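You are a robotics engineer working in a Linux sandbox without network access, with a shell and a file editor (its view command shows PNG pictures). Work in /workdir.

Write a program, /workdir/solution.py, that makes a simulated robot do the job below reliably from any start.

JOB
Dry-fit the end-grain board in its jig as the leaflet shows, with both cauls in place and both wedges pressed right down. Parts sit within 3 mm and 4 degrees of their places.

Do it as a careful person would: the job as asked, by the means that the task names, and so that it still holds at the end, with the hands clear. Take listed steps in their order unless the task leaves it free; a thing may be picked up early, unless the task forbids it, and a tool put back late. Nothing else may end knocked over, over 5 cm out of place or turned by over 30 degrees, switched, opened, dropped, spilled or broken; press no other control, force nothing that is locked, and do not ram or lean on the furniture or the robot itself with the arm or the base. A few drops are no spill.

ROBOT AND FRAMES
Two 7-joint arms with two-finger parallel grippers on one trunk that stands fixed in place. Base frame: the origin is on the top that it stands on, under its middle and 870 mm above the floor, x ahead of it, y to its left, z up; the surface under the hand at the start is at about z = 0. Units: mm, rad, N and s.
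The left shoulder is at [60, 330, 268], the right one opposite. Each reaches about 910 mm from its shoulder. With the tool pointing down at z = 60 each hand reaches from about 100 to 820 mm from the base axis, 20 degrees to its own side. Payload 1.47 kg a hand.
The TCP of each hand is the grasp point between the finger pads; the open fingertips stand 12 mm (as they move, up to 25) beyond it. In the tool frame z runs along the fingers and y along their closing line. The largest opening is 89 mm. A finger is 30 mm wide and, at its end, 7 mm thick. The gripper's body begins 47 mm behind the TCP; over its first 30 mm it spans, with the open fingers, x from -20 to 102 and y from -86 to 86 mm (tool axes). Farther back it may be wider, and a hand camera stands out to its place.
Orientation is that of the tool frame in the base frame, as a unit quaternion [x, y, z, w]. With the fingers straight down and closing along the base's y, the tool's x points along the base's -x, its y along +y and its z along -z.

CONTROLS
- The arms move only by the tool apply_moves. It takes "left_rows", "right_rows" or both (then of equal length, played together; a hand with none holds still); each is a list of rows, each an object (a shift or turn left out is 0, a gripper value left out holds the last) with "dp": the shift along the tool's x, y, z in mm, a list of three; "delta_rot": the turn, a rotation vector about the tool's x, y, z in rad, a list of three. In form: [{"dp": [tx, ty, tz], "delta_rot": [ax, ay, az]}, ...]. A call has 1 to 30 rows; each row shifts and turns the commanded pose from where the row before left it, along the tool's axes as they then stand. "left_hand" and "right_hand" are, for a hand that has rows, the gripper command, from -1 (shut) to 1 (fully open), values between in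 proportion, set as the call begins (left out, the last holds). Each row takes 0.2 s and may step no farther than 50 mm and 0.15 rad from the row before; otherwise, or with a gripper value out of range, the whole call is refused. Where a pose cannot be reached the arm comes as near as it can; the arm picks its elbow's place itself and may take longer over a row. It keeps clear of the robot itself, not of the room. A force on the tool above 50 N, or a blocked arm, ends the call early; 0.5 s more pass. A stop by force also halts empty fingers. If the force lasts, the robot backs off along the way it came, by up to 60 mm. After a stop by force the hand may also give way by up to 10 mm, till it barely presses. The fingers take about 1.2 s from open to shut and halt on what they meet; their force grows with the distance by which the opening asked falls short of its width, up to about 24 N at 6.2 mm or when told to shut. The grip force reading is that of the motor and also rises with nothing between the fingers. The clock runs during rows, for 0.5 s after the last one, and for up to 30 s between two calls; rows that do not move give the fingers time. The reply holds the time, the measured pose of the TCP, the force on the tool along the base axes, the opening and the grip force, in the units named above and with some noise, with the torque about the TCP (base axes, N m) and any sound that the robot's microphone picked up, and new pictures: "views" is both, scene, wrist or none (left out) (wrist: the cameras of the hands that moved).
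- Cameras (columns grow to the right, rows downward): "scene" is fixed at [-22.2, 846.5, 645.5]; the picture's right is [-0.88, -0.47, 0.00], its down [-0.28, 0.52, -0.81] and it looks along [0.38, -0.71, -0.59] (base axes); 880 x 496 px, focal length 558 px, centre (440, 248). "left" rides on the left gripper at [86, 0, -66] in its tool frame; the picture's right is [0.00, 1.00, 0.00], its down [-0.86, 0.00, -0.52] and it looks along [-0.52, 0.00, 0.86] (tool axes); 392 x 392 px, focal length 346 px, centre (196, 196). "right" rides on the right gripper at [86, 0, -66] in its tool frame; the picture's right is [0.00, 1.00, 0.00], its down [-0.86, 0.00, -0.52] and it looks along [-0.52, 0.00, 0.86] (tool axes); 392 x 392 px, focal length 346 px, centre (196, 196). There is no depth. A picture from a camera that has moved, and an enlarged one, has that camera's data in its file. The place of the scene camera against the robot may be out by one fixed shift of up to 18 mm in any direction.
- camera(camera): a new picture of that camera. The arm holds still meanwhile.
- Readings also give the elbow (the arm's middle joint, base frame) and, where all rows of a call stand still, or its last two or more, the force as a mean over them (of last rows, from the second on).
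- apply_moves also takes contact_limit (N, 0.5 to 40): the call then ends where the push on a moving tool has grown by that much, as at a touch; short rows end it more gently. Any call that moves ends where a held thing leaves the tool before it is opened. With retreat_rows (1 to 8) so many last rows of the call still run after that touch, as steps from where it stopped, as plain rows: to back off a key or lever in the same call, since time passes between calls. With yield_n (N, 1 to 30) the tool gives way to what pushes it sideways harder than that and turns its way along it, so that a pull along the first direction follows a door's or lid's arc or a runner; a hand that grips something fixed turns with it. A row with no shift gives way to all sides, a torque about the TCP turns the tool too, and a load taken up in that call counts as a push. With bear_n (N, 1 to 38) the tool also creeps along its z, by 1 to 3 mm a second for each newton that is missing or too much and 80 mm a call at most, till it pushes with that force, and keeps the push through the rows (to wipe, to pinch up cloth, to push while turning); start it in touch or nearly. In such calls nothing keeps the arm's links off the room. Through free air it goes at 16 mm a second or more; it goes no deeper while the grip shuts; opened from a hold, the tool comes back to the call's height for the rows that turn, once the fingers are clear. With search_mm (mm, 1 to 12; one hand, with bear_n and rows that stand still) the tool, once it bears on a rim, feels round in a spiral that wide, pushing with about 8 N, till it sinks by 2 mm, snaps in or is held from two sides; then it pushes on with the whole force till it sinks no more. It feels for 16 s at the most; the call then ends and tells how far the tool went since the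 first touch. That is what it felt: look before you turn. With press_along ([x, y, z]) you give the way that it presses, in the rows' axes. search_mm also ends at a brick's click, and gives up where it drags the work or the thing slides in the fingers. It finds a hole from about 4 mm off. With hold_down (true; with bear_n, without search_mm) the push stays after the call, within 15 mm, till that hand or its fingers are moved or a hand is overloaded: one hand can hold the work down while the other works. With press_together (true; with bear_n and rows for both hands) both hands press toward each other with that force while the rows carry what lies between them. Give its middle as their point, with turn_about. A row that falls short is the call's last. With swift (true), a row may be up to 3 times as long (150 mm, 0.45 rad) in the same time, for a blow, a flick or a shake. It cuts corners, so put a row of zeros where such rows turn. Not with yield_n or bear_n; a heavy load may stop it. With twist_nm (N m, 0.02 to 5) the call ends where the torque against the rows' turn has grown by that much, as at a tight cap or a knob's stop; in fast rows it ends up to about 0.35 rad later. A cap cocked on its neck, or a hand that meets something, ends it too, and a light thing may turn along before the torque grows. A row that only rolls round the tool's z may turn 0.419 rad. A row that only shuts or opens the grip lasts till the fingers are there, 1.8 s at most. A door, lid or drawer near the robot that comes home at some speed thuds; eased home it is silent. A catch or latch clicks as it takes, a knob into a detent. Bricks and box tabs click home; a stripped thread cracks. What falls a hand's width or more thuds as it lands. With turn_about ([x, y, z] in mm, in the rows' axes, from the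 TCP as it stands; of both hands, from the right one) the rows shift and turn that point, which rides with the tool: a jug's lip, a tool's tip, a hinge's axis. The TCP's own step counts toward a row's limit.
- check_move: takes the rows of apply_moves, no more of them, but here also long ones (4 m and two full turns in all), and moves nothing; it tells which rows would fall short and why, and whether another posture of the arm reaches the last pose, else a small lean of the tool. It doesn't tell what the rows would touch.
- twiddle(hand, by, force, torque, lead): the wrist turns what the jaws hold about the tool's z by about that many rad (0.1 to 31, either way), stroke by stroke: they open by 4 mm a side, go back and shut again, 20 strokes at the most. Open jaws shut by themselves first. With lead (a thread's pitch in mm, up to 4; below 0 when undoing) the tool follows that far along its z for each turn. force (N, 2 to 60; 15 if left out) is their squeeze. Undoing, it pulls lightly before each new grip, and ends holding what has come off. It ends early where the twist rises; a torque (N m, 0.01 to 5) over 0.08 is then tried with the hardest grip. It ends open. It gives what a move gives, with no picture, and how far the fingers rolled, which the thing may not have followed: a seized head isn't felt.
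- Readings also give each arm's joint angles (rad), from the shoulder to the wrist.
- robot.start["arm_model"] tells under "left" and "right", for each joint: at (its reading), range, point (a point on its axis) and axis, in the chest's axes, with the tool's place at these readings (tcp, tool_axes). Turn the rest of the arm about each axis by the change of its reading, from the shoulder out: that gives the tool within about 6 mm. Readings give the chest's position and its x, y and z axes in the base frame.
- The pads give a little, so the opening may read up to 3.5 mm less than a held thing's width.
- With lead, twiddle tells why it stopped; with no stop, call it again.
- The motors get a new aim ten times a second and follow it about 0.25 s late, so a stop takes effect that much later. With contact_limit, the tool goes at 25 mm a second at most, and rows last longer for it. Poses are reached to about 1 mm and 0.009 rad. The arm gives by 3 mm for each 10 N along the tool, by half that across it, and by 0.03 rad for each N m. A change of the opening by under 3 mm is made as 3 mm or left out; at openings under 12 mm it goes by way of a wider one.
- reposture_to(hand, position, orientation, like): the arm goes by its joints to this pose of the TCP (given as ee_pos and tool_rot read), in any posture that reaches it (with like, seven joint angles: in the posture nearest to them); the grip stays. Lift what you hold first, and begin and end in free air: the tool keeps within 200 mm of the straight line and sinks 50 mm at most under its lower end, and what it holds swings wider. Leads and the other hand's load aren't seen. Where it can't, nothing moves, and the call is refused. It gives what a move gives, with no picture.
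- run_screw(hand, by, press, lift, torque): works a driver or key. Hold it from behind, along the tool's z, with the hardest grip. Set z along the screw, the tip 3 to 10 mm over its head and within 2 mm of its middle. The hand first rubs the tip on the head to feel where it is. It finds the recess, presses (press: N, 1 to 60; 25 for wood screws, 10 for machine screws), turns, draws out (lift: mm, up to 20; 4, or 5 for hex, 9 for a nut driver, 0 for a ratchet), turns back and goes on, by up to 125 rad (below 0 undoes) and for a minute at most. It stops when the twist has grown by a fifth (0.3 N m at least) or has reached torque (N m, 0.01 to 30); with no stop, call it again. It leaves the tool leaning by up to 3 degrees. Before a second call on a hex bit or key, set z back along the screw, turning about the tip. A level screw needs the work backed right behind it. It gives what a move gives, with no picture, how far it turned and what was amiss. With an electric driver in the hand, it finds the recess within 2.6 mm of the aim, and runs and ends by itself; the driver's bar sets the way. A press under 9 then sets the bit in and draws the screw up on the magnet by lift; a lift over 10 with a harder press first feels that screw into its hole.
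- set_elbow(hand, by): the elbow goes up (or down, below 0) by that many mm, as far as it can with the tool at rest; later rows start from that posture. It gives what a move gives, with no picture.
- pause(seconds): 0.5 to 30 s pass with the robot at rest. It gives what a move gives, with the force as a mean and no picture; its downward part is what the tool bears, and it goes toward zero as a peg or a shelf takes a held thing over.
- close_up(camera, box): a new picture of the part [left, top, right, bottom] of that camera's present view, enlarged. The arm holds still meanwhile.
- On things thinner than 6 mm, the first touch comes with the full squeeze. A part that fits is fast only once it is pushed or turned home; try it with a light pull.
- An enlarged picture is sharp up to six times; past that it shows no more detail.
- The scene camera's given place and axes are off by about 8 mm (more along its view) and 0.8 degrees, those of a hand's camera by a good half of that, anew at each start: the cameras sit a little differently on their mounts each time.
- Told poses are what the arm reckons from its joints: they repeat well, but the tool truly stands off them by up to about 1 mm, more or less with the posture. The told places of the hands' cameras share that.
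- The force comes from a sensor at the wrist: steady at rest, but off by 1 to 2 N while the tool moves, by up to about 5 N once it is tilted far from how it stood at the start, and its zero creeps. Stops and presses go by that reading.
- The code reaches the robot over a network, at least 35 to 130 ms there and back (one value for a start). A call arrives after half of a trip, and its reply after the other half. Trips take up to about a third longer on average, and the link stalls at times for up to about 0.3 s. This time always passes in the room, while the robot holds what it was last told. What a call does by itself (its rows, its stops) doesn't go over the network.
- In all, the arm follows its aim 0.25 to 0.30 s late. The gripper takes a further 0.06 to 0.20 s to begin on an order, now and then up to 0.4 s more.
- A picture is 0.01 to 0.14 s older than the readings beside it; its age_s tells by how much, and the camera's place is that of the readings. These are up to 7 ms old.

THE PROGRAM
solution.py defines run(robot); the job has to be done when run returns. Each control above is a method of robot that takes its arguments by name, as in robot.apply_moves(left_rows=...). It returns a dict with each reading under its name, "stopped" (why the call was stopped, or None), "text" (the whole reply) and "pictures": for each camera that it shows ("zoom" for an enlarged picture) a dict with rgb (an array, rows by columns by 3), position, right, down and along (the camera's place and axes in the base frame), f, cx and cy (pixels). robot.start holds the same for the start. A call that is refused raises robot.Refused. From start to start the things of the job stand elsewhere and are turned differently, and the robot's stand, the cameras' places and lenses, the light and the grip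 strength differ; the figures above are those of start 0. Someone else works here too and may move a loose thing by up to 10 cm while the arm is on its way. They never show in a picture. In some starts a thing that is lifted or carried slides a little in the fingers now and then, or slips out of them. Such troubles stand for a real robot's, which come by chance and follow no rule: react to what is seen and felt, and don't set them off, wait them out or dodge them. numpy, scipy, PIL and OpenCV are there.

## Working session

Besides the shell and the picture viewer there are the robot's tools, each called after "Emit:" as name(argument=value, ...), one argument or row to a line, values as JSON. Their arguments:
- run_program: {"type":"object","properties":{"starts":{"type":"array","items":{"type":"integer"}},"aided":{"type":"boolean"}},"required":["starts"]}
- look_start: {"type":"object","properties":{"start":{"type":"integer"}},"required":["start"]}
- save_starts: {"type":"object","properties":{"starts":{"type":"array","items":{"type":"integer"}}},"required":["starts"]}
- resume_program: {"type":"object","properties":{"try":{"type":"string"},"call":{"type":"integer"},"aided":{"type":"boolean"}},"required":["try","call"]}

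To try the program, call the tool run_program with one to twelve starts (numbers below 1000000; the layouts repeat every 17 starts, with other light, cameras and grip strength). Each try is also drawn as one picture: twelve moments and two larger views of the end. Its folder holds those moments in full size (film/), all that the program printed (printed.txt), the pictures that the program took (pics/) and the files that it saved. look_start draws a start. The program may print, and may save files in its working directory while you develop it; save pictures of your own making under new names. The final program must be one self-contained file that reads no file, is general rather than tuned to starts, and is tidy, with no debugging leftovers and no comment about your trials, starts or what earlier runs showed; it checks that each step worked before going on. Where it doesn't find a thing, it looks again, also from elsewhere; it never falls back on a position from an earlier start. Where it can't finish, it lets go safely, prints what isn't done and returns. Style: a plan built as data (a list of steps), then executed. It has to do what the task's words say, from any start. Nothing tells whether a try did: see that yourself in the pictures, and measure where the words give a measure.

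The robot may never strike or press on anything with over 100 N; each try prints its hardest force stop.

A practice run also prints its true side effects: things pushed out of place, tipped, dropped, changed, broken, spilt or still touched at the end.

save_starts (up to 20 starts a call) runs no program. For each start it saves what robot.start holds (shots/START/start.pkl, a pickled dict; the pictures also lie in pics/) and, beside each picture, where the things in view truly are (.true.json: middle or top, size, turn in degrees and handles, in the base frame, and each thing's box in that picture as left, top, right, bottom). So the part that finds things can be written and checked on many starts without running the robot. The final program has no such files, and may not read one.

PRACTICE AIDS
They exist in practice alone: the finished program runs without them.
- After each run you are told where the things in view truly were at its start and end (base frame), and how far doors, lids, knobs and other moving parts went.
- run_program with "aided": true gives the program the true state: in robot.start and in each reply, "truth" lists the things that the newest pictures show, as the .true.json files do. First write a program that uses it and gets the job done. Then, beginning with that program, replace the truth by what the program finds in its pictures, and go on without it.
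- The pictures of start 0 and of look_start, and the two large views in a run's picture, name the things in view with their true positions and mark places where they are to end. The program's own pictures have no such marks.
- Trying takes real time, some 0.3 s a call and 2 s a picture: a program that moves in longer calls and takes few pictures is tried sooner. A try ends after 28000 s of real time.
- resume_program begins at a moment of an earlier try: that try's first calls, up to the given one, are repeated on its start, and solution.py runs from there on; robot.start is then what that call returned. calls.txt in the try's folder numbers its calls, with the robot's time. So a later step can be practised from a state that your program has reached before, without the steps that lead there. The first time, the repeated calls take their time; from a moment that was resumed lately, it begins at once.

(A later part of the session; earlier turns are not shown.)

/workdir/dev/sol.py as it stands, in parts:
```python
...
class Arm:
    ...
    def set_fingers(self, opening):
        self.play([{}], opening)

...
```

Emit:
run_program(
  starts=[1,2,5,6,7,8,9,10,11,13,15,16],
  aided=true,
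)

```text
start 1: the program ran to its end; ended at 1081 s after 690 calls; force stops 0; side effects: none; picture: runs/014_start1/film.png
truly, at the start (base frame, mm): purpleheart end-grain block middle [180.0, 74.0, 23.0], turned 25.0 degrees; walnut end-grain block middle [440.0, 335.0, 23.0], turned 15.0 degrees; purpleheart end-grain block middle [179.0, -266.0, 23.0], turned -166.0 degrees; walnut end-grain block middle [350.0, 275.0, 23.0], turned -90.0 degrees; maple end-grain block middle [280.0, 293.0, 23.0], turned -90.0 degrees; cherry end-grain block middle [280.0, 190.0, 23.0], turned -90.0 degrees; padauk end-grain block middle [433.0, 258.0, 23.0], turned -45.0 degrees; cherry end-grain block middle [207.0, -395.0, 23.0], turned -127.0 degrees; maple end-grain block middle [211.0, 150.0, 23.0], turned 121.0 degrees; walnut end-grain block middle [397.0, 189.0, 23.0], turned 1.0 degrees; purpleheart end-grain block middle [280.0, 105.0, 23.0], turned -90.0 degrees; walnut end-grain block middle [193.0, 261.0, 23.0], turned -139.0 degrees; purpleheart end-grain block middle [211.0, -468.0, 23.0], turned -87.0 degrees; taped caul middle [368.0, -394.0, 22.0], turned -87.0 degrees; clamping wedge middle [308.0, -301.0, 32.0], turned -114.0 degrees; taped caul middle [423.0, -391.0, 22.0], turned -87.0 degrees
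truly, at the end (base frame, mm): purpleheart end-grain block middle [399.0, -10.0, 34.0], turned 0.0 degrees; walnut end-grain block middle [327.0, -10.0, 34.0], turned 0.0 degrees; purpleheart end-grain block middle [255.0, -154.0, 34.0], turned -180.0 degrees; walnut end-grain block middle [399.0, -82.0, 34.0], turned -90.0 degrees; maple end-grain block middle [291.0, -100.0, 34.0], turned -90.0 degrees; cherry end-grain block middle [309.0, -46.0, 34.0], turned 0.0 degrees; padauk end-grain block middle [327.0, -82.0, 34.0], turned 180.0 degrees; cherry end-grain block middle [345.0, -118.0, 34.0], turned 0.0 degrees; maple end-grain block middle [363.0, -64.0, 34.0], turned 90.0 degrees; walnut end-grain block middle [327.0, -156.0, 34.0], turned 180.0 degrees; purpleheart end-grain block middle [399.0, -154.0, 34.0], turned 180.0 degrees; walnut end-grain block middle [255.0, -82.0, 34.0], turned 90.0 degrees; purpleheart end-grain block middle [255.0, -10.0, 34.0], turned 90.0 degrees; taped caul middle [338.0, -507.0, 22.0], turned 0.0 degrees; clamping wedge middle [308.0, -301.0, 32.0], turned -114.0 degrees; taped caul middle [422.0, -391.0, 22.0], turned -87.0 degrees
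Looking again: the purpleheart is not where it was seen
Stopped: the caul at 90 mm down and 188 mm across the jig could not be fitted. Not done: caul at 90 mm down and 188 mm across the jig; caul at 188 mm down and 90 mm across the jig; wedge at 90 mm down and 206 mm across the jig; wedge at 20
END t 1081.0 calls 690

start 2: the program ran to its end; ended at 723 s after 466 calls; force stops 0; side effects: none; picture: runs/014_start2/film.png
truly, at the start (base frame, mm): purpleheart end-grain block middle [206.0, 199.0, 23.0], turned -155.0 degrees; walnut end-grain block middle [418.0, 314.0, 23.0], turned -94.0 degrees; purpleheart end-grain block middle [247.0, -221.0, 23.0], turned 61.0 degrees; walnut end-grain block middle [348.0, 318.0, 23.0], turned -94.0 degrees; maple end-grain block middle [273.0, 377.0, 23.0], turned 90.0 degrees; cherry end-grain block middle [273.0, 238.0, 23.0], turned -94.0 degrees; padauk end-grain block middle [211.0, 363.0, 23.0], turned -94.0 degrees; cherry end-grain block middle [230.0, -313.0, 23.0], turned -67.0 degrees; maple end-grain block middle [193.0, 283.0, 23.0], turned -95.0 degrees; walnut end-grain block middle [409.0, 174.0, 23.0], turned -94.0 degrees; purpleheart end-grain block middle [278.0, 128.0, 23.0], turned 44.0 degrees; walnut end-grain block middle [339.0, 179.0, 23.0], turned -94.0 degrees; purpleheart end-grain block middle [214.0, -408.0, 23.0], turned 98.0 degrees; taped caul middle [369.0, -319.0, 22.0], turned -94.0 degrees; clamping wedge middle [291.0, -280.0, 32.0], turned 177.0 degrees; taped caul middle [423.0, -347.0, 22.0], turned -93.0 degrees
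truly, at the end (base frame, mm): purpleheart end-grain block middle [255.0, 40.0, 34.0], turned -180.0 degrees; walnut end-grain block middle [327.0, -104.0, 34.0], turned 180.0 degrees; purpleheart end-grain block middle [399.0, -104.0, 34.0], turned 90.0 degrees; walnut end-grain block middle [255.0, -32.0, 34.0], turned 90.0 degrees; maple end-grain block middle [363.0, -14.0, 34.0], turned 90.0 degrees; cherry end-grain block middle [309.0, 4.0, 34.0], turned 0.0 degrees; padauk end-grain block middle [327.0, -32.0, 34.0], turned 180.0 degrees; cherry end-grain block middle [345.0, -68.0, 34.0], turned 180.0 degrees; maple end-grain block middle [291.0, -50.0, 34.0], turned 90.0 degrees; walnut end-grain block middle [327.0, 40.0, 34.0], turned 0.0 degrees; purpleheart end-grain block middle [399.0, 40.0, 34.0], turned 90.0 degrees; walnut end-grain block middle [399.0, -32.0, 34.0], turned -90.0 degrees; purpleheart end-grain block middle [255.0, -104.0, 34.0], turned 180.0 degrees; taped caul middle [229.0, -32.0, 33.0], turned -90.0 degrees; clamping wedge middle [211.0, -32.0, 43.0], turned -180.0 degrees; taped caul middle [326.0, -130.0, 33.0], turned -180.0 degrees
The board is dry-fitted, with both cauls in place and both wedges down.
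END t 723.3 calls 466

start 5: the program ran to its end; ended at 749 s after 494 calls; force stops 0; side effects: none; picture: runs/014_start5/film.png
truly, at the start (base frame, mm): purpleheart end-grain block middle [181.0, 139.0, 23.0], turned -95.0 degrees; walnut end-grain block middle [406.0, 288.0, 23.0], turned -95.0 degrees; purpleheart end-grain block middle [281.0, -384.0, 23.0], turned -96.0 degrees; walnut end-grain block middle [347.0, 344.0, 23.0], turned -113.0 degrees; maple end-grain block middle [268.0, 319.0, 23.0], turned -95.0 degrees; cherry end-grain block middle [259.0, 217.0, 23.0], turned -95.0 degrees; padauk end-grain block middle [194.0, 314.0, 23.0], turned -159.0 degrees; cherry end-grain block middle [196.0, -373.0, 23.0], turned 142.0 degrees; maple end-grain block middle [190.0, 238.0, 23.0], turned -95.0 degrees; walnut end-grain block middle [393.0, 149.0, 23.0], turned -95.0 degrees; purpleheart end-grain block middle [256.0, 102.0, 23.0], turned -161.0 degrees; walnut end-grain block middle [323.0, 155.0, 23.0], turned -95.0 degrees; purpleheart end-grain block middle [223.0, -458.0, 23.0], turned -78.0 degrees; taped caul middle [370.0, -405.0, 22.0], turned -90.0 degrees; clamping wedge middle [307.0, -277.0, 32.0], turned -53.0 degrees; taped caul middle [425.0, -405.0, 22.0], turned -90.0 degrees
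truly, at the end (base frame, mm): purpleheart end-grain block middle [399.0, -154.0, 34.0], turned -90.0 degrees; walnut end-grain block middle [327.0, -10.0, 34.0], turned 0.0 degrees; purpleheart end-grain block middle [255.0, -10.0, 34.0], turned 90.0 degrees; walnut end-grain block middle [399.0, -82.0, 34.0], turned 90.0 degrees; maple end-grain block middle [363.0, -64.0, 34.0], turned -90.0 degrees; cherry end-grain block middle [309.0, -46.0, 34.0], turned 0.0 degrees; padauk end-grain block middle [327.0, -82.0, 34.0], turned 90.0 degrees; cherry end-grain block middle [345.0, -118.0, 34.0], turned 180.0 degrees; maple end-grain block middle [291.0, -100.0, 34.0], turned -90.0 degrees; walnut end-grain block middle [327.0, -154.0, 34.0], turned 0.0 degrees; purpleheart end-grain block middle [399.0, -10.0, 34.0], turned 180.0 degrees; walnut end-grain block middle [255.0, -82.0, 34.0], turned -90.0 degrees; taped caul middle [327.0, -180.0, 33.0], turned 0.0 degrees; clamping wedge middle [211.0, -83.0, 43.0], turned -180.0 degrees; taped caul middle [229.0, -83.0, 33.0], turned 90.0 degrees; clamping wedge middle [326.0, -198.0, 43.0], turned -90.0 degrees
Looking again: the walnut is not where it was seen
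The board is dry-fitted, with both cauls in place and both wedges down.
END t 747.5 calls 494

start 6: the program ran to its end; ended at 749 s after 483 calls; force stops 0; side effects: none; picture: runs/014_start6/film.png
truly, at the start (base frame, mm): purpleheart end-grain block middle [216.0, 169.0, 23.0], turned 3.0 degrees; walnut end-grain block middle [409.0, 333.0, 23.0], turned -87.0 degrees; purpleheart end-grain block middle [241.0, -234.0, 23.0], turned 156.0 degrees; walnut end-grain block middle [339.0, 328.0, 23.0], turned -87.0 degrees; maple end-grain block middle [268.0, 342.0, 23.0], turned -87.0 degrees; cherry end-grain block middle [275.0, 239.0, 23.0], turned -87.0 degrees; padauk end-grain block middle [182.0, 382.0, 23.0], turned 107.0 degrees; cherry end-grain block middle [261.0, -368.0, 23.0], turned 17.0 degrees; maple end-grain block middle [192.0, 248.0, 23.0], turned 0.0 degrees; walnut end-grain block middle [418.0, 193.0, 23.0], turned -87.0 degrees; purpleheart end-grain block middle [282.0, 141.0, 23.0], turned 70.0 degrees; walnut end-grain block middle [348.0, 189.0, 23.0], turned -87.0 degrees; purpleheart end-grain block middle [231.0, -453.0, 23.0], turned 18.0 degrees; taped caul middle [370.0, -355.0, 22.0], turned -90.0 degrees; clamping wedge middle [290.0, -295.0, 32.0], turned 180.0 degrees; taped caul middle [425.0, -355.0, 22.0], turned -90.0 degrees
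truly, at the end (base frame, mm): purpleheart end-grain block middle [399.0, -104.0, 34.0], turned -90.0 degrees; walnut end-grain block middle [255.0, -32.0, 34.0], turned -90.0 degrees; purpleheart end-grain block middle [255.0, -104.0, 34.0], turned -90.0 degrees; walnut end-grain block middle [327.0, -104.0, 34.0], turned 0.0 degrees; maple end-grain block middle [363.0, -14.0, 34.0], turned -90.0 degrees; cherry end-grain block middle [309.0, 4.0, 34.0], turned 0.0 degrees; padauk end-grain block middle [327.0, -32.0, 34.0], turned 0.0 degrees; cherry end-grain block middle [345.0, -68.0, 34.0], turned 0.0 degrees; maple end-grain block middle [291.0, -50.0, 34.0], turned -90.0 degrees; walnut end-grain block middle [327.0, 40.0, 34.0], turned 0.0 degrees; purpleheart end-grain block middle [399.0, 40.0, 34.0], turned 90.0 degrees; walnut end-grain block middle [399.0, -32.0, 34.0], turned -90.0 degrees; purpleheart end-grain block middle [255.0, 40.0, 34.0], turned 90.0 degrees; taped caul middle [229.0, -32.0, 33.0], turned 90.0 degrees; clamping wedge middle [326.0, -148.0, 43.0], turned -90.0 degrees; taped caul middle [328.0, -130.0, 33.0], turned 0.0 degrees
The board is dry-fitted, with both cauls in place and both wedges down.
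END t 749.3 calls 483

start 7: the program ran to its end; ended at 777 s after 542 calls; force stops 0; side effects: none; picture: runs/014_start7/film.png
truly, at the start (base frame, mm): purpleheart end-grain block middle [210.0, 205.0, 23.0], turned -90.0 degrees; walnut end-grain block middle [445.0, 396.0, 23.0], turned -15.0 degrees; purpleheart end-grain block middle [309.0, -171.0, 23.0], turned 109.0 degrees; walnut end-grain block middle [339.0, 410.0, 23.0], turned 83.0 degrees; maple end-grain block middle [280.0, 393.0, 23.0], turned -90.0 degrees; cherry end-grain block middle [282.0, 277.0, 23.0], turned -91.0 degrees; padauk end-grain block middle [194.0, 429.0, 23.0], turned 15.0 degrees; cherry end-grain block middle [230.0, -281.0, 23.0], turned 95.0 degrees; maple end-grain block middle [210.0, 305.0, 23.0], turned -90.0 degrees; walnut end-grain block middle [420.0, 235.0, 23.0], turned -90.0 degrees; purpleheart end-grain block middle [280.0, 205.0, 23.0], turned -90.0 degrees; walnut end-grain block middle [350.0, 235.0, 23.0], turned -90.0 degrees; purpleheart end-grain block middle [227.0, -391.0, 23.0], turned 124.0 degrees; taped caul middle [370.0, -305.0, 22.0], turned -90.0 degrees; clamping wedge middle [290.0, -245.0, 32.0], turned 180.0 degrees; taped caul middle [425.0, -305.0, 22.0], turned -90.0 degrees
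truly, at the end (base frame, mm): purpleheart end-grain block middle [255.0, 90.0, 34.0], turned 180.0 degrees; walnut end-grain block middle [255.0, 18.0, 34.0], turned -90.0 degrees; purpleheart end-grain block middle [399.0, -54.0, 34.0], turned 90.0 degrees; walnut end-grain block middle [327.0, -54.0, 34.0], turned 0.0 degrees; maple end-grain block middle [363.0, 36.0, 34.0], turned -90.0 degrees; cherry end-grain block middle [309.0, 54.0, 34.0], turned 0.0 degrees; padauk end-grain block middle [327.0, 18.0, 34.0], turned -90.0 degrees; cherry end-grain block middle [345.0, -18.0, 34.0], turned 180.0 degrees; maple end-grain block middle [291.0, 0.0, 34.0], turned 90.0 degrees; walnut end-grain block middle [327.0, 90.0, 34.0], turned 0.0 degrees; purpleheart end-grain block middle [399.0, 90.0, 34.0], turned 0.0 degrees; walnut end-grain block middle [399.0, 18.0, 34.0], turned -90.0 degrees; purpleheart end-grain block middle [255.0, -54.0, 34.0], turned 0.0 degrees; taped caul middle [229.0, 17.0, 33.0], turned -90.0 degrees; clamping wedge middle [211.0, 17.0, 43.0], turned -180.0 degrees; taped caul middle [328.0, -80.0, 33.0], turned 180.0 degrees
The board is dry-fitted, with both cauls in place and both wedges down.
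END t 777.2 calls 542

start 8: the program ran to its end; ended at 1281 s after 935 calls; force stops 0; side effects: none; picture: runs/014_start8/film.png
truly, at the start (base frame, mm): purpleheart end-grain block middle [214.0, 47.0, 23.0], turned -89.0 degrees; walnut end-grain block middle [442.0, 203.0, 23.0], turned -152.0 degrees; purpleheart end-grain block middle [249.0, -422.0, 23.0], turned 52.0 degrees; walnut end-grain block middle [352.0, 219.0, 23.0], turned -89.0 degrees; maple end-grain block middle [281.0, 236.0, 23.0], turned -89.0 degrees; cherry end-grain block middle [283.0, 133.0, 23.0], turned -89.0 degrees; padauk end-grain block middle [228.0, 274.0, 23.0], turned 5.0 degrees; cherry end-grain block middle [381.0, -335.0, 23.0], turned 175.0 degrees; maple end-grain block middle [192.0, 144.0, 23.0], turned 171.0 degrees; walnut end-grain block middle [424.0, 80.0, 23.0], turned -89.0 degrees; purpleheart end-grain block middle [284.0, 48.0, 23.0], turned -89.0 degrees; walnut end-grain block middle [354.0, 79.0, 23.0], turned -89.0 degrees; purpleheart end-grain block middle [229.0, -543.0, 23.0], turned 145.0 degrees; taped caul middle [370.0, -455.0, 22.0], turned -90.0 degrees; clamping wedge middle [303.0, -318.0, 32.0], turned -154.0 degrees; taped caul middle [425.0, -455.0, 22.0], turned -90.0 degrees
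truly, at the end (base frame, mm): walnut end-grain block middle [327.0, -60.0, 34.0], turned 180.0 degrees; purpleheart end-grain block middle [255.0, -204.0, 34.0], turned 90.0 degrees; cherry end-grain block middle [309.0, -96.0, 34.0], turned 0.0 degrees; padauk end-grain block middle [327.0, -132.0, 34.0], turned -90.0 degrees; maple end-grain block middle [291.0, -150.0, 34.0], turned 90.0 degrees; purpleheart end-grain block middle [255.0, -60.0, 34.0], turned -90.0 degrees; walnut end-grain block middle [327.0, -204.0, 34.0], turned 180.0 degrees; taped caul middle [327.0, -230.0, 33.0], turned 0.0 degrees; clamping wedge middle [328.0, -248.0, 43.0], turned -90.0 degrees; second end-grain parts board middle [314.0, -455.0, 11.0], turned -90.0 degrees; glue bottle middle [520.0, 500.0, 89.0], turned -70.0 degrees; wooden mallet middle [348.0, -660.0, 20.0], turned -88.0 degrees; standing dowel middle [610.0, -530.0, 54.0], slid to 0.0 (shut 0.0, open 21.0); dowelled corner joint middle [620.0, -530.0, 45.0], turned -90.0 degrees
truly, parts that move: standing dowel slides from 0 (shut) to 21 (open) mm: 0 at the start, 0 to 0 on the way, 0 at the end
Looking again: the purpleheart is not where it was seen
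Looking again: stopped in row 11 (left hand): the held thing left the tool; the commanded pose is now the measured one
Looking again: something is in the way of the walnut
Looking again: stopped in row 10 (left hand): the held thing left the tool; the commanded pose is now the measured one
Looking again: something is in the way of the wedge
Looking again: the wedge does not go right down
Looking again: the wedge has missed its slot
Looking again: the wedge is not where it was seen
The board is dry-fitted, with both cauls in place and both wedges down.
END t 1279.0 calls 935

start 9: the program ran to its end; ended at 904 s after 579 calls; force stops 0; side effects: none; picture: runs/014_start9/film.png
truly, at the start (base frame, mm): purpleheart end-grain block middle [180.0, 280.0, 23.0], turned -82.0 degrees; walnut end-grain block middle [450.0, 442.0, 23.0], turned -57.0 degrees; purpleheart end-grain block middle [266.0, -268.0, 23.0], turned 52.0 degrees; walnut end-grain block middle [350.0, 425.0, 23.0], turned -90.0 degrees; maple end-grain block middle [258.0, 480.0, 23.0], turned -5.0 degrees; cherry end-grain block middle [280.0, 340.0, 23.0], turned -90.0 degrees; padauk end-grain block middle [178.0, 438.0, 23.0], turned 147.0 degrees; cherry end-grain block middle [184.0, -228.0, 23.0], turned 37.0 degrees; maple end-grain block middle [210.0, 355.0, 23.0], turned -90.0 degrees; walnut end-grain block middle [420.0, 285.0, 23.0], turned -90.0 degrees; purpleheart end-grain block middle [286.0, 270.0, 23.0], turned -2.0 degrees; walnut end-grain block middle [350.0, 285.0, 23.0], turned -90.0 degrees; purpleheart end-grain block middle [242.0, -329.0, 23.0], turned -104.0 degrees; taped caul middle [370.0, -255.0, 22.0], turned -90.0 degrees;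 clamping wedge middle [267.0, -177.0, 32.0], turned -45.0 degrees; taped caul middle [425.0, -255.0, 22.0], turned -90.0 degrees
truly, at the end (base frame, mm): purpleheart end-grain block middle [255.0, -4.0, 34.0], turned 180.0 degrees; walnut end-grain block middle [255.0, 68.0, 34.0], turned -90.0 degrees; purpleheart end-grain block middle [399.0, -4.0, 34.0], turned 90.0 degrees; walnut end-grain block middle [399.0, 68.0, 34.0], turned 90.0 degrees; maple end-grain block middle [363.0, 86.0, 34.0], turned -90.0 degrees; cherry end-grain block middle [309.0, 104.0, 34.0], turned 0.0 degrees; padauk end-grain block middle [327.0, 68.0, 34.0], turned 90.0 degrees; cherry end-grain block middle [345.0, 32.0, 34.0], turned 0.0 degrees; maple end-grain block middle [291.0, 50.0, 34.0], turned 90.0 degrees; walnut end-grain block middle [327.0, -4.0, 34.0], turned 0.0 degrees; purpleheart end-grain block middle [399.0, 140.0, 34.0], turned 90.0 degrees; walnut end-grain block middle [327.0, 140.0, 34.0], turned 0.0 degrees; purpleheart end-grain block middle [255.0, 140.0, 34.0], turned 0.0 degrees; taped caul middle [229.0, 68.0, 33.0], turned -90.0 degrees; clamping wedge middle [326.0, -48.0, 43.0], turned -90.0 degrees; taped caul middle [327.0, -30.0, 33.0], turned 180.0 degrees
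Looking again: something is in the way of the fingers at the purpleheart
Looking again: stopped in row 5 (left hand): the held thing left the tool; the commanded pose is now the measured one
Looking again: something is in the way of the cherry
The board is dry-fitted, with both cauls in place and both wedges down.
END t 904.2 calls 579

start 10: the program ran to its end; ended at 777 s after 490 calls; force stops 0; side effects: none; picture: runs/014_start10/film.png
truly, at the start (base frame, mm): purpleheart end-grain block middle [182.0, 218.0, 23.0], turned -14.0 degrees; walnut end-grain block middle [420.0, 325.0, 23.0], turned -90.0 degrees; purpleheart end-grain block middle [271.0, -234.0, 23.0], turned 158.0 degrees; walnut end-grain block middle [336.0, 377.0, 23.0], turned 87.0 degrees; maple end-grain block middle [280.0, 343.0, 23.0], turned -90.0 degrees; cherry end-grain block middle [278.0, 227.0, 23.0], turned 22.0 degrees; padauk end-grain block middle [183.0, 355.0, 23.0], turned 62.0 degrees; cherry end-grain block middle [189.0, -334.0, 23.0], turned 165.0 degrees; maple end-grain block middle [198.0, 293.0, 23.0], turned 175.0 degrees; walnut end-grain block middle [420.0, 185.0, 23.0], turned -90.0 degrees; purpleheart end-grain block middle [280.0, 118.0, 23.0], turned 32.0 degrees; walnut end-grain block middle [350.0, 185.0, 23.0], turned -90.0 degrees; purpleheart end-grain block middle [200.0, -443.0, 23.0], turned -123.0 degrees; taped caul middle [370.0, -355.0, 22.0], turned -90.0 degrees; clamping wedge middle [296.0, -326.0, 32.0], turned 114.0 degrees; taped caul middle [425.0, -355.0, 22.0], turned -90.0 degrees
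truly, at the end (base frame, mm): purpleheart end-grain block middle [255.0, 40.0, 34.0], turned -90.0 degrees; walnut end-grain block middle [255.0, -32.0, 34.0], turned -90.0 degrees; purpleheart end-grain block middle [399.0, -104.0, 34.0], turned 90.0 degrees; walnut end-grain block middle [327.0, -104.0, 34.0], turned 0.0 degrees; maple end-grain block middle [291.0, -50.0, 34.0], turned -90.0 degrees; cherry end-grain block middle [309.0, 4.0, 34.0], turned 0.0 degrees; padauk end-grain block middle [327.0, -32.0, 34.0], turned 0.0 degrees; cherry end-grain block middle [345.0, -68.0, 34.0], turned 180.0 degrees; maple end-grain block middle [363.0, -14.0, 34.0], turned 90.0 degrees; walnut end-grain block middle [327.0, 40.0, 34.0], turned 0.0 degrees; purpleheart end-grain block middle [399.0, 40.0, 34.0], turned 90.0 degrees; walnut end-grain block middle [399.0, -32.0, 34.0], turned -90.0 degrees; purpleheart end-grain block middle [255.0, -104.0, 34.0], turned 0.0 degrees; taped caul middle [229.0, -34.0, 33.0], turned 90.0 degrees; clamping wedge middle [326.0, -148.0, 43.0], turned -90.0 degrees; taped caul middle [328.0, -130.0, 33.0], turned 0.0 degrees
The board is dry-fitted, with both cauls in place and both wedges down.
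END t 775.5 calls 490

start 11: the program ran to its end; ended at 833 s after 556 calls; force stops 0; side effects: none; picture: runs/014_start11/film.png
truly, at the start (base frame, mm): purpleheart end-grain block middle [177.0, 214.0, 23.0], turned 84.0 degrees; walnut end-grain block middle [402.0, 407.0, 23.0], turned -87.0 degrees; purpleheart end-grain block middle [182.0, -190.0, 23.0], turned 138.0 degrees; walnut end-grain block middle [332.0, 403.0, 23.0], turned -87.0 degrees; maple end-grain block middle [261.0, 417.0, 23.0], turned -87.0 degrees; cherry end-grain block middle [267.0, 314.0, 23.0], turned -87.0 degrees; padauk end-grain block middle [195.0, 396.0, 23.0], turned 5.0 degrees; cherry end-grain block middle [210.0, -285.0, 23.0], turned -90.0 degrees; maple end-grain block middle [196.0, 326.0, 23.0], turned -87.0 degrees; walnut end-grain block middle [429.0, 279.0, 23.0], turned -83.0 degrees; purpleheart end-grain block middle [272.0, 243.0, 23.0], turned -174.0 degrees; walnut end-grain block middle [340.0, 263.0, 23.0], turned -87.0 degrees; purpleheart end-grain block middle [207.0, -397.0, 23.0], turned -60.0 degrees; taped caul middle [370.0, -305.0, 22.0], turned -90.0 degrees; clamping wedge middle [297.0, -180.0, 32.0], turned 55.0 degrees; taped caul middle [448.0, -325.0, 22.0], turned 85.0 degrees
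truly, at the end (base frame, mm): purpleheart end-grain block middle [399.0, -54.0, 34.0], turned 0.0 degrees; walnut end-grain block middle [327.0, -54.0, 34.0], turned 180.0 degrees; purpleheart end-grain block middle [255.0, 90.0, 34.0], turned 180.0 degrees; walnut end-grain block middle [327.0, 90.0, 34.0], turned 180.0 degrees; maple end-grain block middle [363.0, 36.0, 34.0], turned 90.0 degrees; cherry end-grain block middle [309.0, 54.0, 34.0], turned 0.0 degrees; padauk end-grain block middle [327.0, 18.0, 34.0], turned -90.0 degrees; cherry end-grain block middle [345.0, -18.0, 34.0], turned 0.0 degrees; maple end-grain block middle [291.0, 0.0, 34.0], turned 90.0 degrees; walnut end-grain block middle [255.0, 18.0, 34.0], turned -90.0 degrees; purpleheart end-grain block middle [399.0, 90.0, 34.0], turned -90.0 degrees; walnut end-grain block middle [399.0, 18.0, 34.0], turned -90.0 degrees; purpleheart end-grain block middle [255.0, -54.0, 34.0], turned 180.0 degrees; taped caul middle [229.0, 18.0, 33.0], turned -90.0 degrees; clamping wedge middle [327.0, -98.0, 43.0], turned -90.0 degrees; taped caul middle [327.0, -80.0, 33.0], turned 0.0 degrees
Looking again: the left arm fell short
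The board is dry-fitted, with both cauls in place and both wedges down.
END t 833.1 calls 556

start 13: the program ran to its end; ended at 732 s after 490 calls; force stops 0; side effects: none; picture: runs/014_start13/film.png
truly, at the start (base frame, mm): purpleheart end-grain block middle [191.0, 248.0, 23.0], turned 116.0 degrees; walnut end-grain block middle [407.0, 424.0, 23.0], turned -85.0 degrees; purpleheart end-grain block middle [304.0, -126.0, 23.0], turned -104.0 degrees; walnut end-grain block middle [337.0, 419.0, 23.0], turned -85.0 degrees; maple end-grain block middle [266.0, 431.0, 23.0], turned -85.0 degrees; cherry end-grain block middle [274.0, 329.0, 23.0], turned -85.0 degrees; padauk end-grain block middle [209.0, 478.0, 23.0], turned 176.0 degrees; cherry end-grain block middle [180.0, -179.0, 23.0], turned 4.0 degrees; maple end-grain block middle [203.0, 338.0, 23.0], turned -85.0 degrees; walnut end-grain block middle [418.0, 285.0, 23.0], turned -85.0 degrees; purpleheart end-grain block middle [291.0, 237.0, 23.0], turned 9.0 degrees; walnut end-grain block middle [348.0, 279.0, 23.0], turned -85.0 degrees; purpleheart end-grain block middle [216.0, -343.0, 23.0], turned -9.0 degrees; taped caul middle [353.0, -250.0, 22.0], turned -89.0 degrees; clamping wedge middle [257.0, -227.0, 32.0], turned -147.0 degrees; taped caul middle [432.0, -251.0, 22.0], turned -92.0 degrees
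truly, at the end (base frame, mm): purpleheart end-grain block middle [255.0, 140.0, 34.0], turned 90.0 degrees; walnut end-grain block middle [327.0, -4.0, 34.0], turned 180.0 degrees; purpleheart end-grain block middle [399.0, -4.0, 34.0], turned 180.0 degrees; walnut end-grain block middle [327.0, 140.0, 34.0], turned 180.0 degrees; maple end-grain block middle [363.0, 86.0, 34.0], turned 90.0 degrees; cherry end-grain block middle [309.0, 104.0, 34.0], turned 0.0 degrees; padauk end-grain block middle [327.0, 68.0, 34.0], turned 90.0 degrees; cherry end-grain block middle [345.0, 32.0, 34.0], turned 0.0 degrees; maple end-grain block middle [291.0, 50.0, 34.0], turned -90.0 degrees; walnut end-grain block middle [255.0, 68.0, 34.0], turned -90.0 degrees; purpleheart end-grain block middle [399.0, 140.0, 34.0], turned 0.0 degrees; walnut end-grain block middle [399.0, 68.0, 34.0], turned -90.0 degrees; purpleheart end-grain block middle [255.0, -4.0, 34.0], turned 180.0 degrees; taped caul middle [229.0, 69.0, 33.0], turned -90.0 degrees; clamping wedge middle [328.0, -48.0, 43.0], turned -90.0 degrees; taped caul middle [326.0, -30.0, 33.0], turned 180.0 degrees
The board is dry-fitted, with both cauls in place and both wedges down.
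END t 731.7 calls 490

start 15: the program ran to its end; ended at 998 s after 667 calls; force stops 0; side effects: none; picture: runs/014_start15/film.png
truly, at the start (base frame, mm): purpleheart end-grain block middle [205.0, 149.0, 23.0], turned -90.0 degrees; walnut end-grain block middle [416.0, 318.0, 23.0], turned -90.0 degrees; purpleheart end-grain block middle [213.0, -216.0, 23.0], turned -76.0 degrees; walnut end-grain block middle [346.0, 318.0, 23.0], turned -90.0 degrees; maple end-grain block middle [276.0, 336.0, 23.0], turned -90.0 degrees; cherry end-grain block middle [276.0, 249.0, 23.0], turned -174.0 degrees; padauk end-grain block middle [198.0, 387.0, 23.0], turned 83.0 degrees; cherry end-grain block middle [210.0, -335.0, 23.0], turned -90.0 degrees; maple end-grain block middle [205.0, 249.0, 23.0], turned -90.0 degrees; walnut end-grain block middle [415.0, 178.0, 23.0], turned -90.0 degrees; purpleheart end-grain block middle [267.0, 123.0, 23.0], turned -153.0 degrees; walnut end-grain block middle [345.0, 178.0, 23.0], turned -90.0 degrees; taped caul middle [371.0, -355.0, 22.0], turned -90.0 degrees; clamping wedge middle [290.0, -295.0, 32.0], turned 180.0 degrees; taped caul middle [425.0, -355.0, 22.0], turned -90.0 degrees; clamping wedge middle [337.0, -375.0, 19.0], turned 1.0 degrees
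truly, at the end (base frame, mm): purpleheart end-grain block middle [399.0, -104.0, 34.0], turned -90.0 degrees; walnut end-grain block middle [327.0, -104.0, 34.0], turned 0.0 degrees; purpleheart end-grain block middle [255.0, -104.0, 34.0], turned 0.0 degrees; walnut end-grain block middle [255.0, -32.0, 34.0], turned -90.0 degrees; maple end-grain block middle [363.0, -14.0, 34.0], turned -90.0 degrees; cherry end-grain block middle [309.0, 4.0, 34.0], turned 180.0 degrees; padauk end-grain block middle [327.0, -32.0, 34.0], turned 0.0 degrees; cherry end-grain block middle [345.0, -68.0, 34.0], turned 0.0 degrees; maple end-grain block middle [291.0, -50.0, 34.0], turned -90.0 degrees; walnut end-grain block middle [327.0, 40.0, 34.0], turned 0.0 degrees; purpleheart end-grain block middle [399.0, 40.0, 34.0], turned -90.0 degrees; walnut end-grain block middle [399.0, -32.0, 34.0], turned -90.0 degrees; purpleheart end-grain block middle [255.0, 40.0, 34.0], turned 90.0 degrees; taped caul middle [328.0, -130.0, 33.0], turned -180.0 degrees; clamping wedge middle [327.0, -148.0, 43.0], turned -90.0 degrees; taped caul middle [229.0, -33.0, 33.0], turned 90.0 degrees
Looking again: the wedge is not where it was seen
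Looking again: the wedge is not where it was seen
Looking again: the wedge has missed its slot
The board is dry-fitted, with both cauls in place and both wedges down.
END t 996.2 calls 667

start 16: the program ran to its end; ended at 839 s after 513 calls; force stops 0; side effects: none; picture: runs/014_start16/film.png
truly, at the start (base frame, mm): purpleheart end-grain block middle [212.0, 215.0, 23.0], turned -88.0 degrees; walnut end-grain block middle [416.0, 393.0, 23.0], turned -88.0 degrees; purpleheart end-grain block middle [297.0, -314.0, 23.0], turned 27.0 degrees; walnut end-grain block middle [338.0, 435.0, 23.0], turned -94.0 degrees; maple end-grain block middle [271.0, 428.0, 23.0], turned -109.0 degrees; cherry end-grain block middle [279.0, 303.0, 23.0], turned -88.0 degrees; padauk end-grain block middle [176.0, 363.0, 23.0], turned 94.0 degrees; cherry end-grain block middle [186.0, -210.0, 23.0], turned -21.0 degrees; maple end-grain block middle [203.0, 283.0, 23.0], turned -7.0 degrees; walnut end-grain block middle [421.0, 253.0, 23.0], turned -88.0 degrees; purpleheart end-grain block middle [282.0, 218.0, 23.0], turned -88.0 degrees; walnut end-grain block middle [351.0, 250.0, 23.0], turned -88.0 degrees; purpleheart end-grain block middle [199.0, -351.0, 23.0], turned -128.0 degrees; taped caul middle [370.0, -305.0, 22.0], turned -90.0 degrees; clamping wedge middle [219.0, -278.0, 32.0], turned -86.0 degrees; taped caul middle [425.0, -305.0, 22.0], turned -90.0 degrees
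truly, at the end (base frame, mm): purpleheart end-grain block middle [255.0, 90.0, 34.0], turned 180.0 degrees; walnut end-grain block middle [255.0, 18.0, 34.0], turned 90.0 degrees; purpleheart end-grain block middle [399.0, -54.0, 34.0], turned 0.0 degrees; walnut end-grain block middle [399.0, 18.0, 34.0], turned 90.0 degrees; maple end-grain block middle [363.0, 36.0, 34.0], turned 90.0 degrees; cherry end-grain block middle [309.0, 54.0, 34.0], turned 180.0 degrees; padauk end-grain block middle [327.0, 18.0, 34.0], turned 0.0 degrees; cherry end-grain block middle [345.0, -18.0, 34.0], turned 0.0 degrees; maple end-grain block middle [291.0, 0.0, 34.0], turned -90.0 degrees; walnut end-grain block middle [327.0, -54.0, 34.0], turned 0.0 degrees; purpleheart end-grain block middle [399.0, 90.0, 34.0], turned -90.0 degrees; walnut end-grain block middle [327.0, 90.0, 34.0], turned 0.0 degrees; purpleheart end-grain block middle [255.0, -54.0, 34.0], turned 90.0 degrees; taped caul middle [229.0, 18.0, 33.0], turned -90.0 degrees; clamping wedge middle [211.0, 19.0, 43.0], turned -180.0 degrees; taped caul middle [326.0, -80.0, 33.0], turned 180.0 degrees
The board is dry-fitted, with both cauls in place and both wedges down.
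END t 837.0 calls 513
```

```bash
cd /workdir
cat > dev/tr.sh <<'E'
#!/bin/bash
# tr.sh RUN STEP [all]
f=/workdir/runs/$1/trace.txt
if [ -n "$3" ]; then P='^xxxx'; else P='travel/go|let_go/go|take/go|push/go|  jig |set_fingers.*g0\.|lower/go|ELBOW'; fi
awk -v s="$2" '/^STEP/{on=($2==s)} on' $f | grep -Ev "$P" | sed -E 's/j\[[^]]*\]//; s/  +/ /g; s/\[ /[/g; s/ \]/]/g; s/[a-z_]+\/([a-z_]+\/[a-z_]+)/\1/' | cut -c1-175
E
chmod +x dev/tr.sh; dev/tr.sh 014_start1 9 | head -20;  dev/tr.sh 014_start1 13 | head -24
```

```text
STEP 9 walnut call 284 t461
 plan cpu 0.1 left waln [397.3 187.8 23.] y1.4 t0 s0.98 grip [-7. 0. 27.9] w36/56 pick [1.4 0. -0.] put [327.2 -155.6 34.] [179.8 0. -0.]
 @287 take: waln [397.8 188. 23.] y1.3 t0 s0.99 | true [397.0, 189.0, 23.0] y1.0 t0 err [0.8 -1. 0.]
 .290 t469 take/feel l n8 [391.2 187.5 50.6] F[0.2 -1.3 1.1] w56.1 g0.1 
 .291 t470 take/set_fingers l n1 [391.3 187.5 50.8] F[-0.1 -1.3 1.5] w36.1 g27.7 
 .292 t476 carry/go l n26 [326. -175.5 107.5] F[0.6 -1.1 0.] w36.1 g27.8 
 @293 look_in_hand: waln [319.1 -175. 79.] y179.9 t0 s0.99 | true [319.0, -175.0, 79.0] y-180.0 t0 err [0.1 0. 0.]
 .295 t482 lower/feel l n17 [326.5 -176. 62.1] F[0. -1.1 0.8] w36.1 g27.9 row 17 (left hand): TOUCH 
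 .296 t485 put_block/feel l n10 [334.1 -176. 63.] F[-2.9 -1.1 -0.1] w36.1 g27.7 
 .302 t493 push/feel l n4 [326.9 -213. 53.6] F[-0.1 -1.1 0.8] w88.0 g0.0 
 .303 t496 push/feel l n12 [326.9 -187.1 54.3] F[-0.3 -5. -0.1] w87.6 g0.1 
 @308 inspect: waln [326.9 -157. 34.] y179.0 t0 s0.98 | true [327.0, -156.0, 34.0] y179.0 t0 err [-0.1 -1. -0.]
 .312 t504 push/feel l n4 [327.3 -195.7 53.1] F[0.1 -1.1 0.7] w88.0 g0.0 
 .313 t507 push/feel l n8 [326.2 -186.9 54.7] F[0.5 -6.4 -0.2] w88.0 g0.0 
 @318 inspect: waln [326.4 -156.8 34.] y-178.4 t0 s0.94 | true [327.0, -156.0, 34.0] y-178.0 t0 err [-0.6 -0.8 -0.]
 .322 t515 push/feel l n4 [326.2 -195.8 52.6] F[-0.4 -0.9 1.] w87.6 g0.0 
 .323 t517 push/feel l n8 [326.2 -187.3 54.4] F[-0.2 -5.1 -0.3] w87.6 g0.1 
 @328 inspect: waln [326.1 -156.6 34.] y179.5 t0 s0.97 | true [326.0, -156.0, 34.0] y179.0 t0 err [0.1 -0.6 -0.]
STEP 13 caul call 408 t652
 plan cpu 4.6 None
 plan cpu 0.0 right caul [367.6 -395.1 22.] y92.8 t0 s0.93 grip [-14. 0. 28.] w16/36 pick [-87.2 -0. -0.] put [341.6 -507.4 22.] [-0. -0. -0.]
 @420 take: caul [366.9 -393.1 22.] y92.3 t0 s0.80 | true [368.0, -394.0, 22.0] y-87.0 t0 err [-1.1 0.9 0.]
 .423 t674 take/feel r n8 [367.3 -406.9 49.7] F[-0.6 -0.1 1.] w36.3 g0.0 
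 .424 t675 take/set_fingers r n1 [367.3 -406.9 49.7] F[-0.6 -0.3 1.] w16.1 g27.9 
 .425 t679 carry/go r n14 [355.8 -508.3 106.1] F[-0.3 -0.2 0.] w16.1 g28.1 
 @426 look_in_hand: caul [343.3 -508.3 79.] y179.6 t1 s0.98 | true [342.0, -508.0, 78.0] y0.0 t1 err [1.3 -0.3 1.]
 .428 t684 lower/feel r n26 [354.9 -506.9 49.8] F[-0.4 -0.2 0.4] w16.1 g27.6 row 17 (right hand): TOUCH 
 plan cpu 4.5 None
 plan cpu 0.0 right caul [342.4 -507.1 22.5] y-0.3 t0 s1.00 grip [14. 0. 28.] w16/36 pick [-0.3 -0.2 0.2] put [339.6 -507.4 22.] [0. 0. -0.]
 @444 take: caul [341.8 -507.1 22.5] y-0.2 t0 s0.84 | true [342.0, -507.0, 22.0] y0.0 t0 err [-0.2 -0.1 0.5]
 .447 t712 take/feel r n8 [356.4 -507.2 50.] F[0.2 -0.7 0.8] w36.7 g0.1 
 .448 t714 take/set_fingers r n1 [356.4 -507.1 50.] F[-0.2 -0.4 0.9] w16.1 g28.1 
 .449 t715 carry/go r n4 [354. -507.1 105.7] F[0.3 -0.3 0.1] w16.1 g27.6 
 @450 look_in_hand: caul [340. -507.1 77.8] y-0.2 t1 s0.98 | true [339.0, -507.0, 77.0] y0.0 t0 err [1. -0.1 0.8]
 .452 t721 lower/feel r n26 [354. -507.8 49.7] F[0.1 0.1 1.3] w16.1 g27.7 row 17 (right hand): TOUCH 
 plan cpu 4.5 None
 plan cpu 0.0 right caul [339.9 -508.3 22.] y179.9 t0 s1.00 grip [-14. 0. 28.] w16/36 pick [-0.1 -0.3 -0.2] put [337.6 -507.4 22.] [-0. -0. -0.]
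 @467 take: caul [339.6 -508.4 22.] y-179.9 t0 s0.85 | true [339.0, -508.0, 22.0] y0.0 t0 err [0.6 -0.4 -0.]
 .470 t747 take/feel r n8 [353.9 -508.9 49.5] F[-0.2 -0.4 0.9] w35.6 g0.1 
 .471 t749 take/set_fingers r n1 [354. -508.9 49.6] F[-0.4 -0.2 1.9] w16.1 g28.1 
 .472 t750 carry/go r n4 [352.4 -507. 105.8] F[-0.1 -0.9 -0.2] w16.1 g27.8 
 @473 look_in_hand: caul [338.5 -507.1 78.6] y179.6 t1 s0.97 | true [338.0, -507.0, 78.0] y0.0 t1 err [0.5 -0.1 0.6]
```

```bash
cd /workdir && grep -E "^(STEP|Look)" runs/014_start8/trace.txt | cut -c1-70 | tr '\n' ';'; echo; dev/tr.sh 014_start8 15 | head -90
```

```text
STEP 0 purpleheart call 43 t79;Looking again: the purpleheart is not where it was seen;STEP 1 walnut call 81 t134;STEP 2 purpleheart call 106 t171;STEP 3 walnut call 133 t212;STEP 4 maple call 159 t252;STEP 5 cherry call 184 t286;STEP 6 padauk call 209 t322;STEP 7 cherry call 234 t359;STEP 8 maple call 259 t396;STEP 9 walnut call 285 t436;Looking again: stopped in row 11 (left hand): the held thing left the ;Looking again: something is in the way of the walnut;Looking again: stopped in row 10 (left hand): the held thing left the ;STEP 10 purpleheart call 404 t613;STEP 11 walnut call 430 t651;STEP 12 purpleheart call 685 t937;STEP 13 caul call 721 t975;STEP 14 caul call 738 t1001;STEP 15 wedge call 756 t1028;Looking again: something is in the way of the wedge;Looking again: the wedge does not go right down;Looking again: the wedge has missed its slot;Looking again: the wedge is not where it was seen;STEP 16 wedge call 897 t1224;
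STEP 15 wedge call 756 t1028
 plan cpu 0.0 right wedg [287.7 -505.4 32.] y90.4 t0 s0.97 grip [-0. 0. 32.] w20/40 pick [-89.6 -0. -0.] put [325.4 -249.2 43.1] [-0.2 -0. -0.]
 @760 take: wedg [290.4 -504.4 32.] y90.4 t0 s0.93 | true [303.0, -318.0, 32.0] y-154.0 t0 err [-12.6 -186.4 0.]
 .764 t1041 take/feel r n8 [290.2 -504.6 63.7] F[0.1 0.1 -0.4] w39.6 g0.0 
 .765 t1042 take/set_fingers r n1 [290.1 -504.6 63.6] F[-0.1 0.1 -0.4] w19.6 g28.2 
 .766 t1046 carry/go r n15 [326.6 -250.2 126.5] F[0.1 0. -0.6] w19.6 g28.1 
 @768 look_in_hand: wedg [327.6 -252.2 96.6] y179.4 t1 s0.75 | true [303.0, -318.0, 32.0] y-154.0 t0 err [24.6 65.8 64.6]
 .770 t1051 lower/feel r n12 [325.1 -250.5 96.3] F[0.3 2.1 0.7] w19.6 g28.2 row 9 (right hand): TOUCH 
 .771 t1052 carry/go r n3 [324.1 -250.4 124.6] F[-0.2 0.2 -0.5] w19.6 g27.7 
 @772 look_in_hand: wedg [324.7 -251.6 95.8] y179.5 t3 s0.81 | true [303.0, -318.0, 32.0] y-154.0 t0 err [21.7 66.4 63.8]
 .774 t1056 lower/feel r n12 [326.3 -249.7 96.] F[-0.2 1.7 -0.1] w19.6 g27.5 row 9 (right hand): TOUCH 
Looking again: something is in the way of the wedge
 .775 t1059 carry/go r n14 [289.2 -506.2 123.6] F[0. 0.2 -0.5] w19.6 g27.7 
 @777 look_in_hand: wedg [288.5 -505.3 96.1] y90.3 t2 s0.82 | true [303.0, -318.0, 32.0] y-154.0 t0 err [-14.5 -187.3 64.1]
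 .780 t1066 lower/feel r n28 [291. -506.4 64.9] F[0. 0.3 0.3] w19.6 g27.7 row 15 (right hand): TOUCH 
 @795 scan [326.3 -249.7 96.] 290 cpu 2.3
 wedg [302.6 -319.6 32.] y116.1 t0 s0.91 | true [303.0, -318.0, 32.0] y-154.0 t0 err [-0.4 -1.6 0.]
 plan cpu 0.0 right wedg [290.7 -504.6 37.5] y90.3 t0 s1.00 grip [-0. 0. 32.] w20/40 pick [-89.7 0. 0.] put [325.2 -249.1 43.1] [-0.2 -0. -0.]
 @799 take: wedg [289.2 -505.4 37.5] y91.5 t0 s0.83 | true [303.0, -318.0, 32.0] y-154.0 t0 err [-13.8 -187.4 5.5]
 .803 t1095 take/feel r n8 [289.3 -505.2 69.9] F[-0.2 0.1 -0.5] w40.0 g0.0 
 .804 t1096 take/set_fingers r n1 [289.4 -505.2 69.9] F[0.4 0.2 -0.2] w19.6 g27.6 
 .805 t1100 carry/go r n15 [326.1 -250.2 128.] F[-0.1 0.2 -0.7] w19.6 g27.8 
 @807 look_in_hand: wedg [323.6 -251.2 91.7] y179.6 t2 s0.92 | true [302.0, -318.0, 32.0] y-154.0 t0 err [21.6 66.8 59.7]
 .809 t1105 lower/feel r n11 [329.2 -250. 99.] F[-0.1 0.8 0.5] w19.6 g27.5 row 11 (right hand): TOUCH 
 .810 t1107 put_wedge/feel r n16 [329.4 -249.5 98.7] F[-0.4 1.4 -0.2] w19.6 g28.1 row 3 (right hand): TOUCH 
 @815 inspect: wedg [328.5 -249.3 60.7] y-178.2 t0 s0.54 | true [302.0, -318.0, 32.0] y-154.0 t0 err [26.5 68.7 28.7]
 .817 t1114 settle_wedge/set_fingers r n1 [326. -248.6 120.6] F[-0.2 0.2 -0.2] w0.0 g20.5 
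 .818 t1115 settle_wedge/feel r n21 [326.4 -248.7 106.8] F[-0.6 0.1 0.5] w0.0 g20.7 row 5 (right hand): TOUCH 
 .819 t1119 do_step/settle_wedge r n15 [328.1 -248. 106.1] F[-12.8 -1.2 34.8] w0.0 g22.3 
 .820 t1120 settle_wedge/go r n2 [325.7 -249.2 106.9] F[1.2 0.5 3.3] w0.0 g20.7 
 .821 t1121 settle_wedge/go r n2 [324.5 -249.7 118.9] F[-0.4 0.2 -0.2] w0.0 g20.6 
 .822 t1122 settle_wedge/feel r n21 [324.8 -249.7 106.8] F[-0.3 0.4 0.2] w0.0 g20.6 row 5 (right hand): TOUCH 
 @826 inspect: wedg [330.1 -248.5 58.5] y-179.8 t0 s0.57 | true [302.0, -318.0, 32.0] y-154.0 t0 err [28.1 69.5 26.5]
 .828 t1127 settle_wedge/set_fingers r n1 [326.2 -249.1 117.7] F[-0.2 0. -0.4] w0.0 g22.3 
 .829 t1128 settle_wedge/feel r n21 [326.2 -249.5 106.8] F[0.1 0.2 -0.2] w0.0 g22.1 row 5 (right hand): TOUCH 
 .830 t1132 do_step/settle_wedge r n15 [328.1 -248.4 106.4] F[-12.4 -4. 35.1] w0.0 g22.1 
 .831 t1133 settle_wedge/go r n2 [327. -249.8 106.9] F[0.3 1.2 5.9] w0.0 g21.5 
 .832 t1134 settle_wedge/go r n2 [323.3 -249.9 115.3] F[-0.2 0. -0.1] w0.0 g22.8 
 .833 t1136 settle_wedge/feel r n20 [325. -250.2 106.8] F[-1.4 0.3 1.8] w0.0 g22.1 row 4 (right hand): TOUCH 
Looking again: the wedge does not go right down
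 @844 scan [325. -250.2 106.8] 290 cpu 2.9
 wedg [302. -319.5 32.] y116.1 t0 s0.87 | true [302.0, -318.0, 32.0] y-154.0 t0 err [0. -1.5 0.]
 @848 inspect: wedg [337.4 -248.7 56.5] y179.2 t0 s0.68 | true [302.0, -318.0, 32.0] y-154.0 t0 err [35.4 69.3 24.5]
Looking again: the wedge has missed its slot
 @858 scan [330.1 -248.2 143.9] 290 cpu 3.2
 wedg [301.7 -319.5 32.] y116.2 t0 s0.88 | true [302.0, -318.0, 32.0] y-154.0 t0 err [-0.3 -1.5 0.]
 wedg [336.8 -247. 61.8] y-0.0 t4 s0.54 | true [302.0, -318.0, 32.0] y-154.0 t0 err [34.8 71. 29.8]
 plan cpu 0.0 right wedg [336.8 -247. 61.8] y-0.0 t4 s0.54 grip [-0. 7. 29.2] w54/74 pick [90. 3.6 -1.9] put [326. -249.3 43.1] [-90.2 -0. -0.]
 @862 take: wedg [332.9 -239.7 61.8] y-2.2 t0 s0.43 | true [302.0, -318.0, 32.0] y-154.0 t0 err [30.9 78.3 29.8]
Looking again: the wedge is not where it was seen
 @871 scan [334.2 -241.7 146.1] 290 cpu 3.7
 wedg [302.1 -319.6 32.] y115.9 t0 s0.86 | true [302.0, -318.0, 32.0] y-154.0 t0 err [0.1 -1.6 0.]
 wedg [336.8 -249.3 57.8] y178.6 t3 s0.54 | true [302.0, -318.0, 32.0] y-154.0 t0 err [34.8 68.7 25.8]
 plan cpu 0.0 right wedg [336.8 -249.3 57.8] y178.6 t3 s0.54 grip [-7. 0. 36.] w20/40 pick [-1.4 2.4 -0.7] put [326. -249.3 43.1] [-0.2 -0. -0.]
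 @875 take: wedg [338.5 -248.6 57.8] y179.0 t0 s0.58 | true [302.0, -318.0, 32.0] y-154.0 t0 err [36.5 69.4 25.8]
 .878 t1192 take/feel r n8 [345.1 -248.7 94.] F[-0.3 0.3 -0.2] w40.0 g0.1 
 .879 t1193 take/set_fingers r n1 [345.1 -248.7 94.] F[-0.1 0.3 -0.2] w20.0 g27.9 
 .880 t1195 carry/go r n4 [333. -250.2 131.] F[-0.7 0.2 -0.5] w20.0 g27.9 
 @881 look_in_hand: wedg [324.8 -250.8 95.] y179.9 t2 s0.49 | true [302.0, -318.0, 32.0] y-154.0 t0 err [22.8 67.2 63.]
 @881 look_in_hand: wedg [329.6 -251. 100.5] y179.8 t9 s0.44 | true [302.0, -318.0, 32.0] y-154.0 t0 err [27.6 67. 68.5]
 @881 look_in_hand: wedg [318.7 -250.3 89.8] y-179.8 t21 s0.96 | true [302.0, -318.0, 32.0] y-154.0 t0 err [16.7 67.7 57.8]
 .883 t1199 lower/feel r n10 [324.7 -251.1 105.8] F[-0.6 -0.1 -0.5] w20.0 g27.8 
 .884 t1203 put_wedge/feel r n16 [325. -249. 89.4] F[-0.4 0.8 0.] w20.0 g28.0 row 16 (right hand): TOUCH 
 @890 inspect: wedg [328.3 -248.5 46.7] y179.4 t1 s0.80 | true [302.0, -318.0, 32.0] y-154.0 t0 err [26.3 69.5 14.7]
 .892 t1211 settle_wedge/set_fingers r n1 [326.2 -249.4 105.9] F[-0.4 0.3 -0.2] w0.0 g22.1 
 .893 t1214 settle_wedge/feel r n19 [326.6 -249.1 90.6] F[-0.4 0.2 0.3] w0.0 g22.1 row 16 (right hand): TOUCH 
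 .894 t1218 do_step/settle_wedge r n15 [328.8 -248.3 90.6] F[-11.6 -4.9 35.4] w0.0 g21.8 
 .895 t1219 settle_wedge/go r n2 [323.2 -250. 91.8] F[-0.1 0. 0.1] w0.0 g22.0 
 .896 t1220 settle_wedge/go r n2 [326.6 -248.9 105.8] F[0. 0.4 0.] w0.0 g22.2 
 .897 t1224 settle_wedge/feel r n19 [326.9 -249.4 90.6] F[-0.2 0.2 1.] w0.0 g22.8 row 18 (right hand): TOUCH 
```

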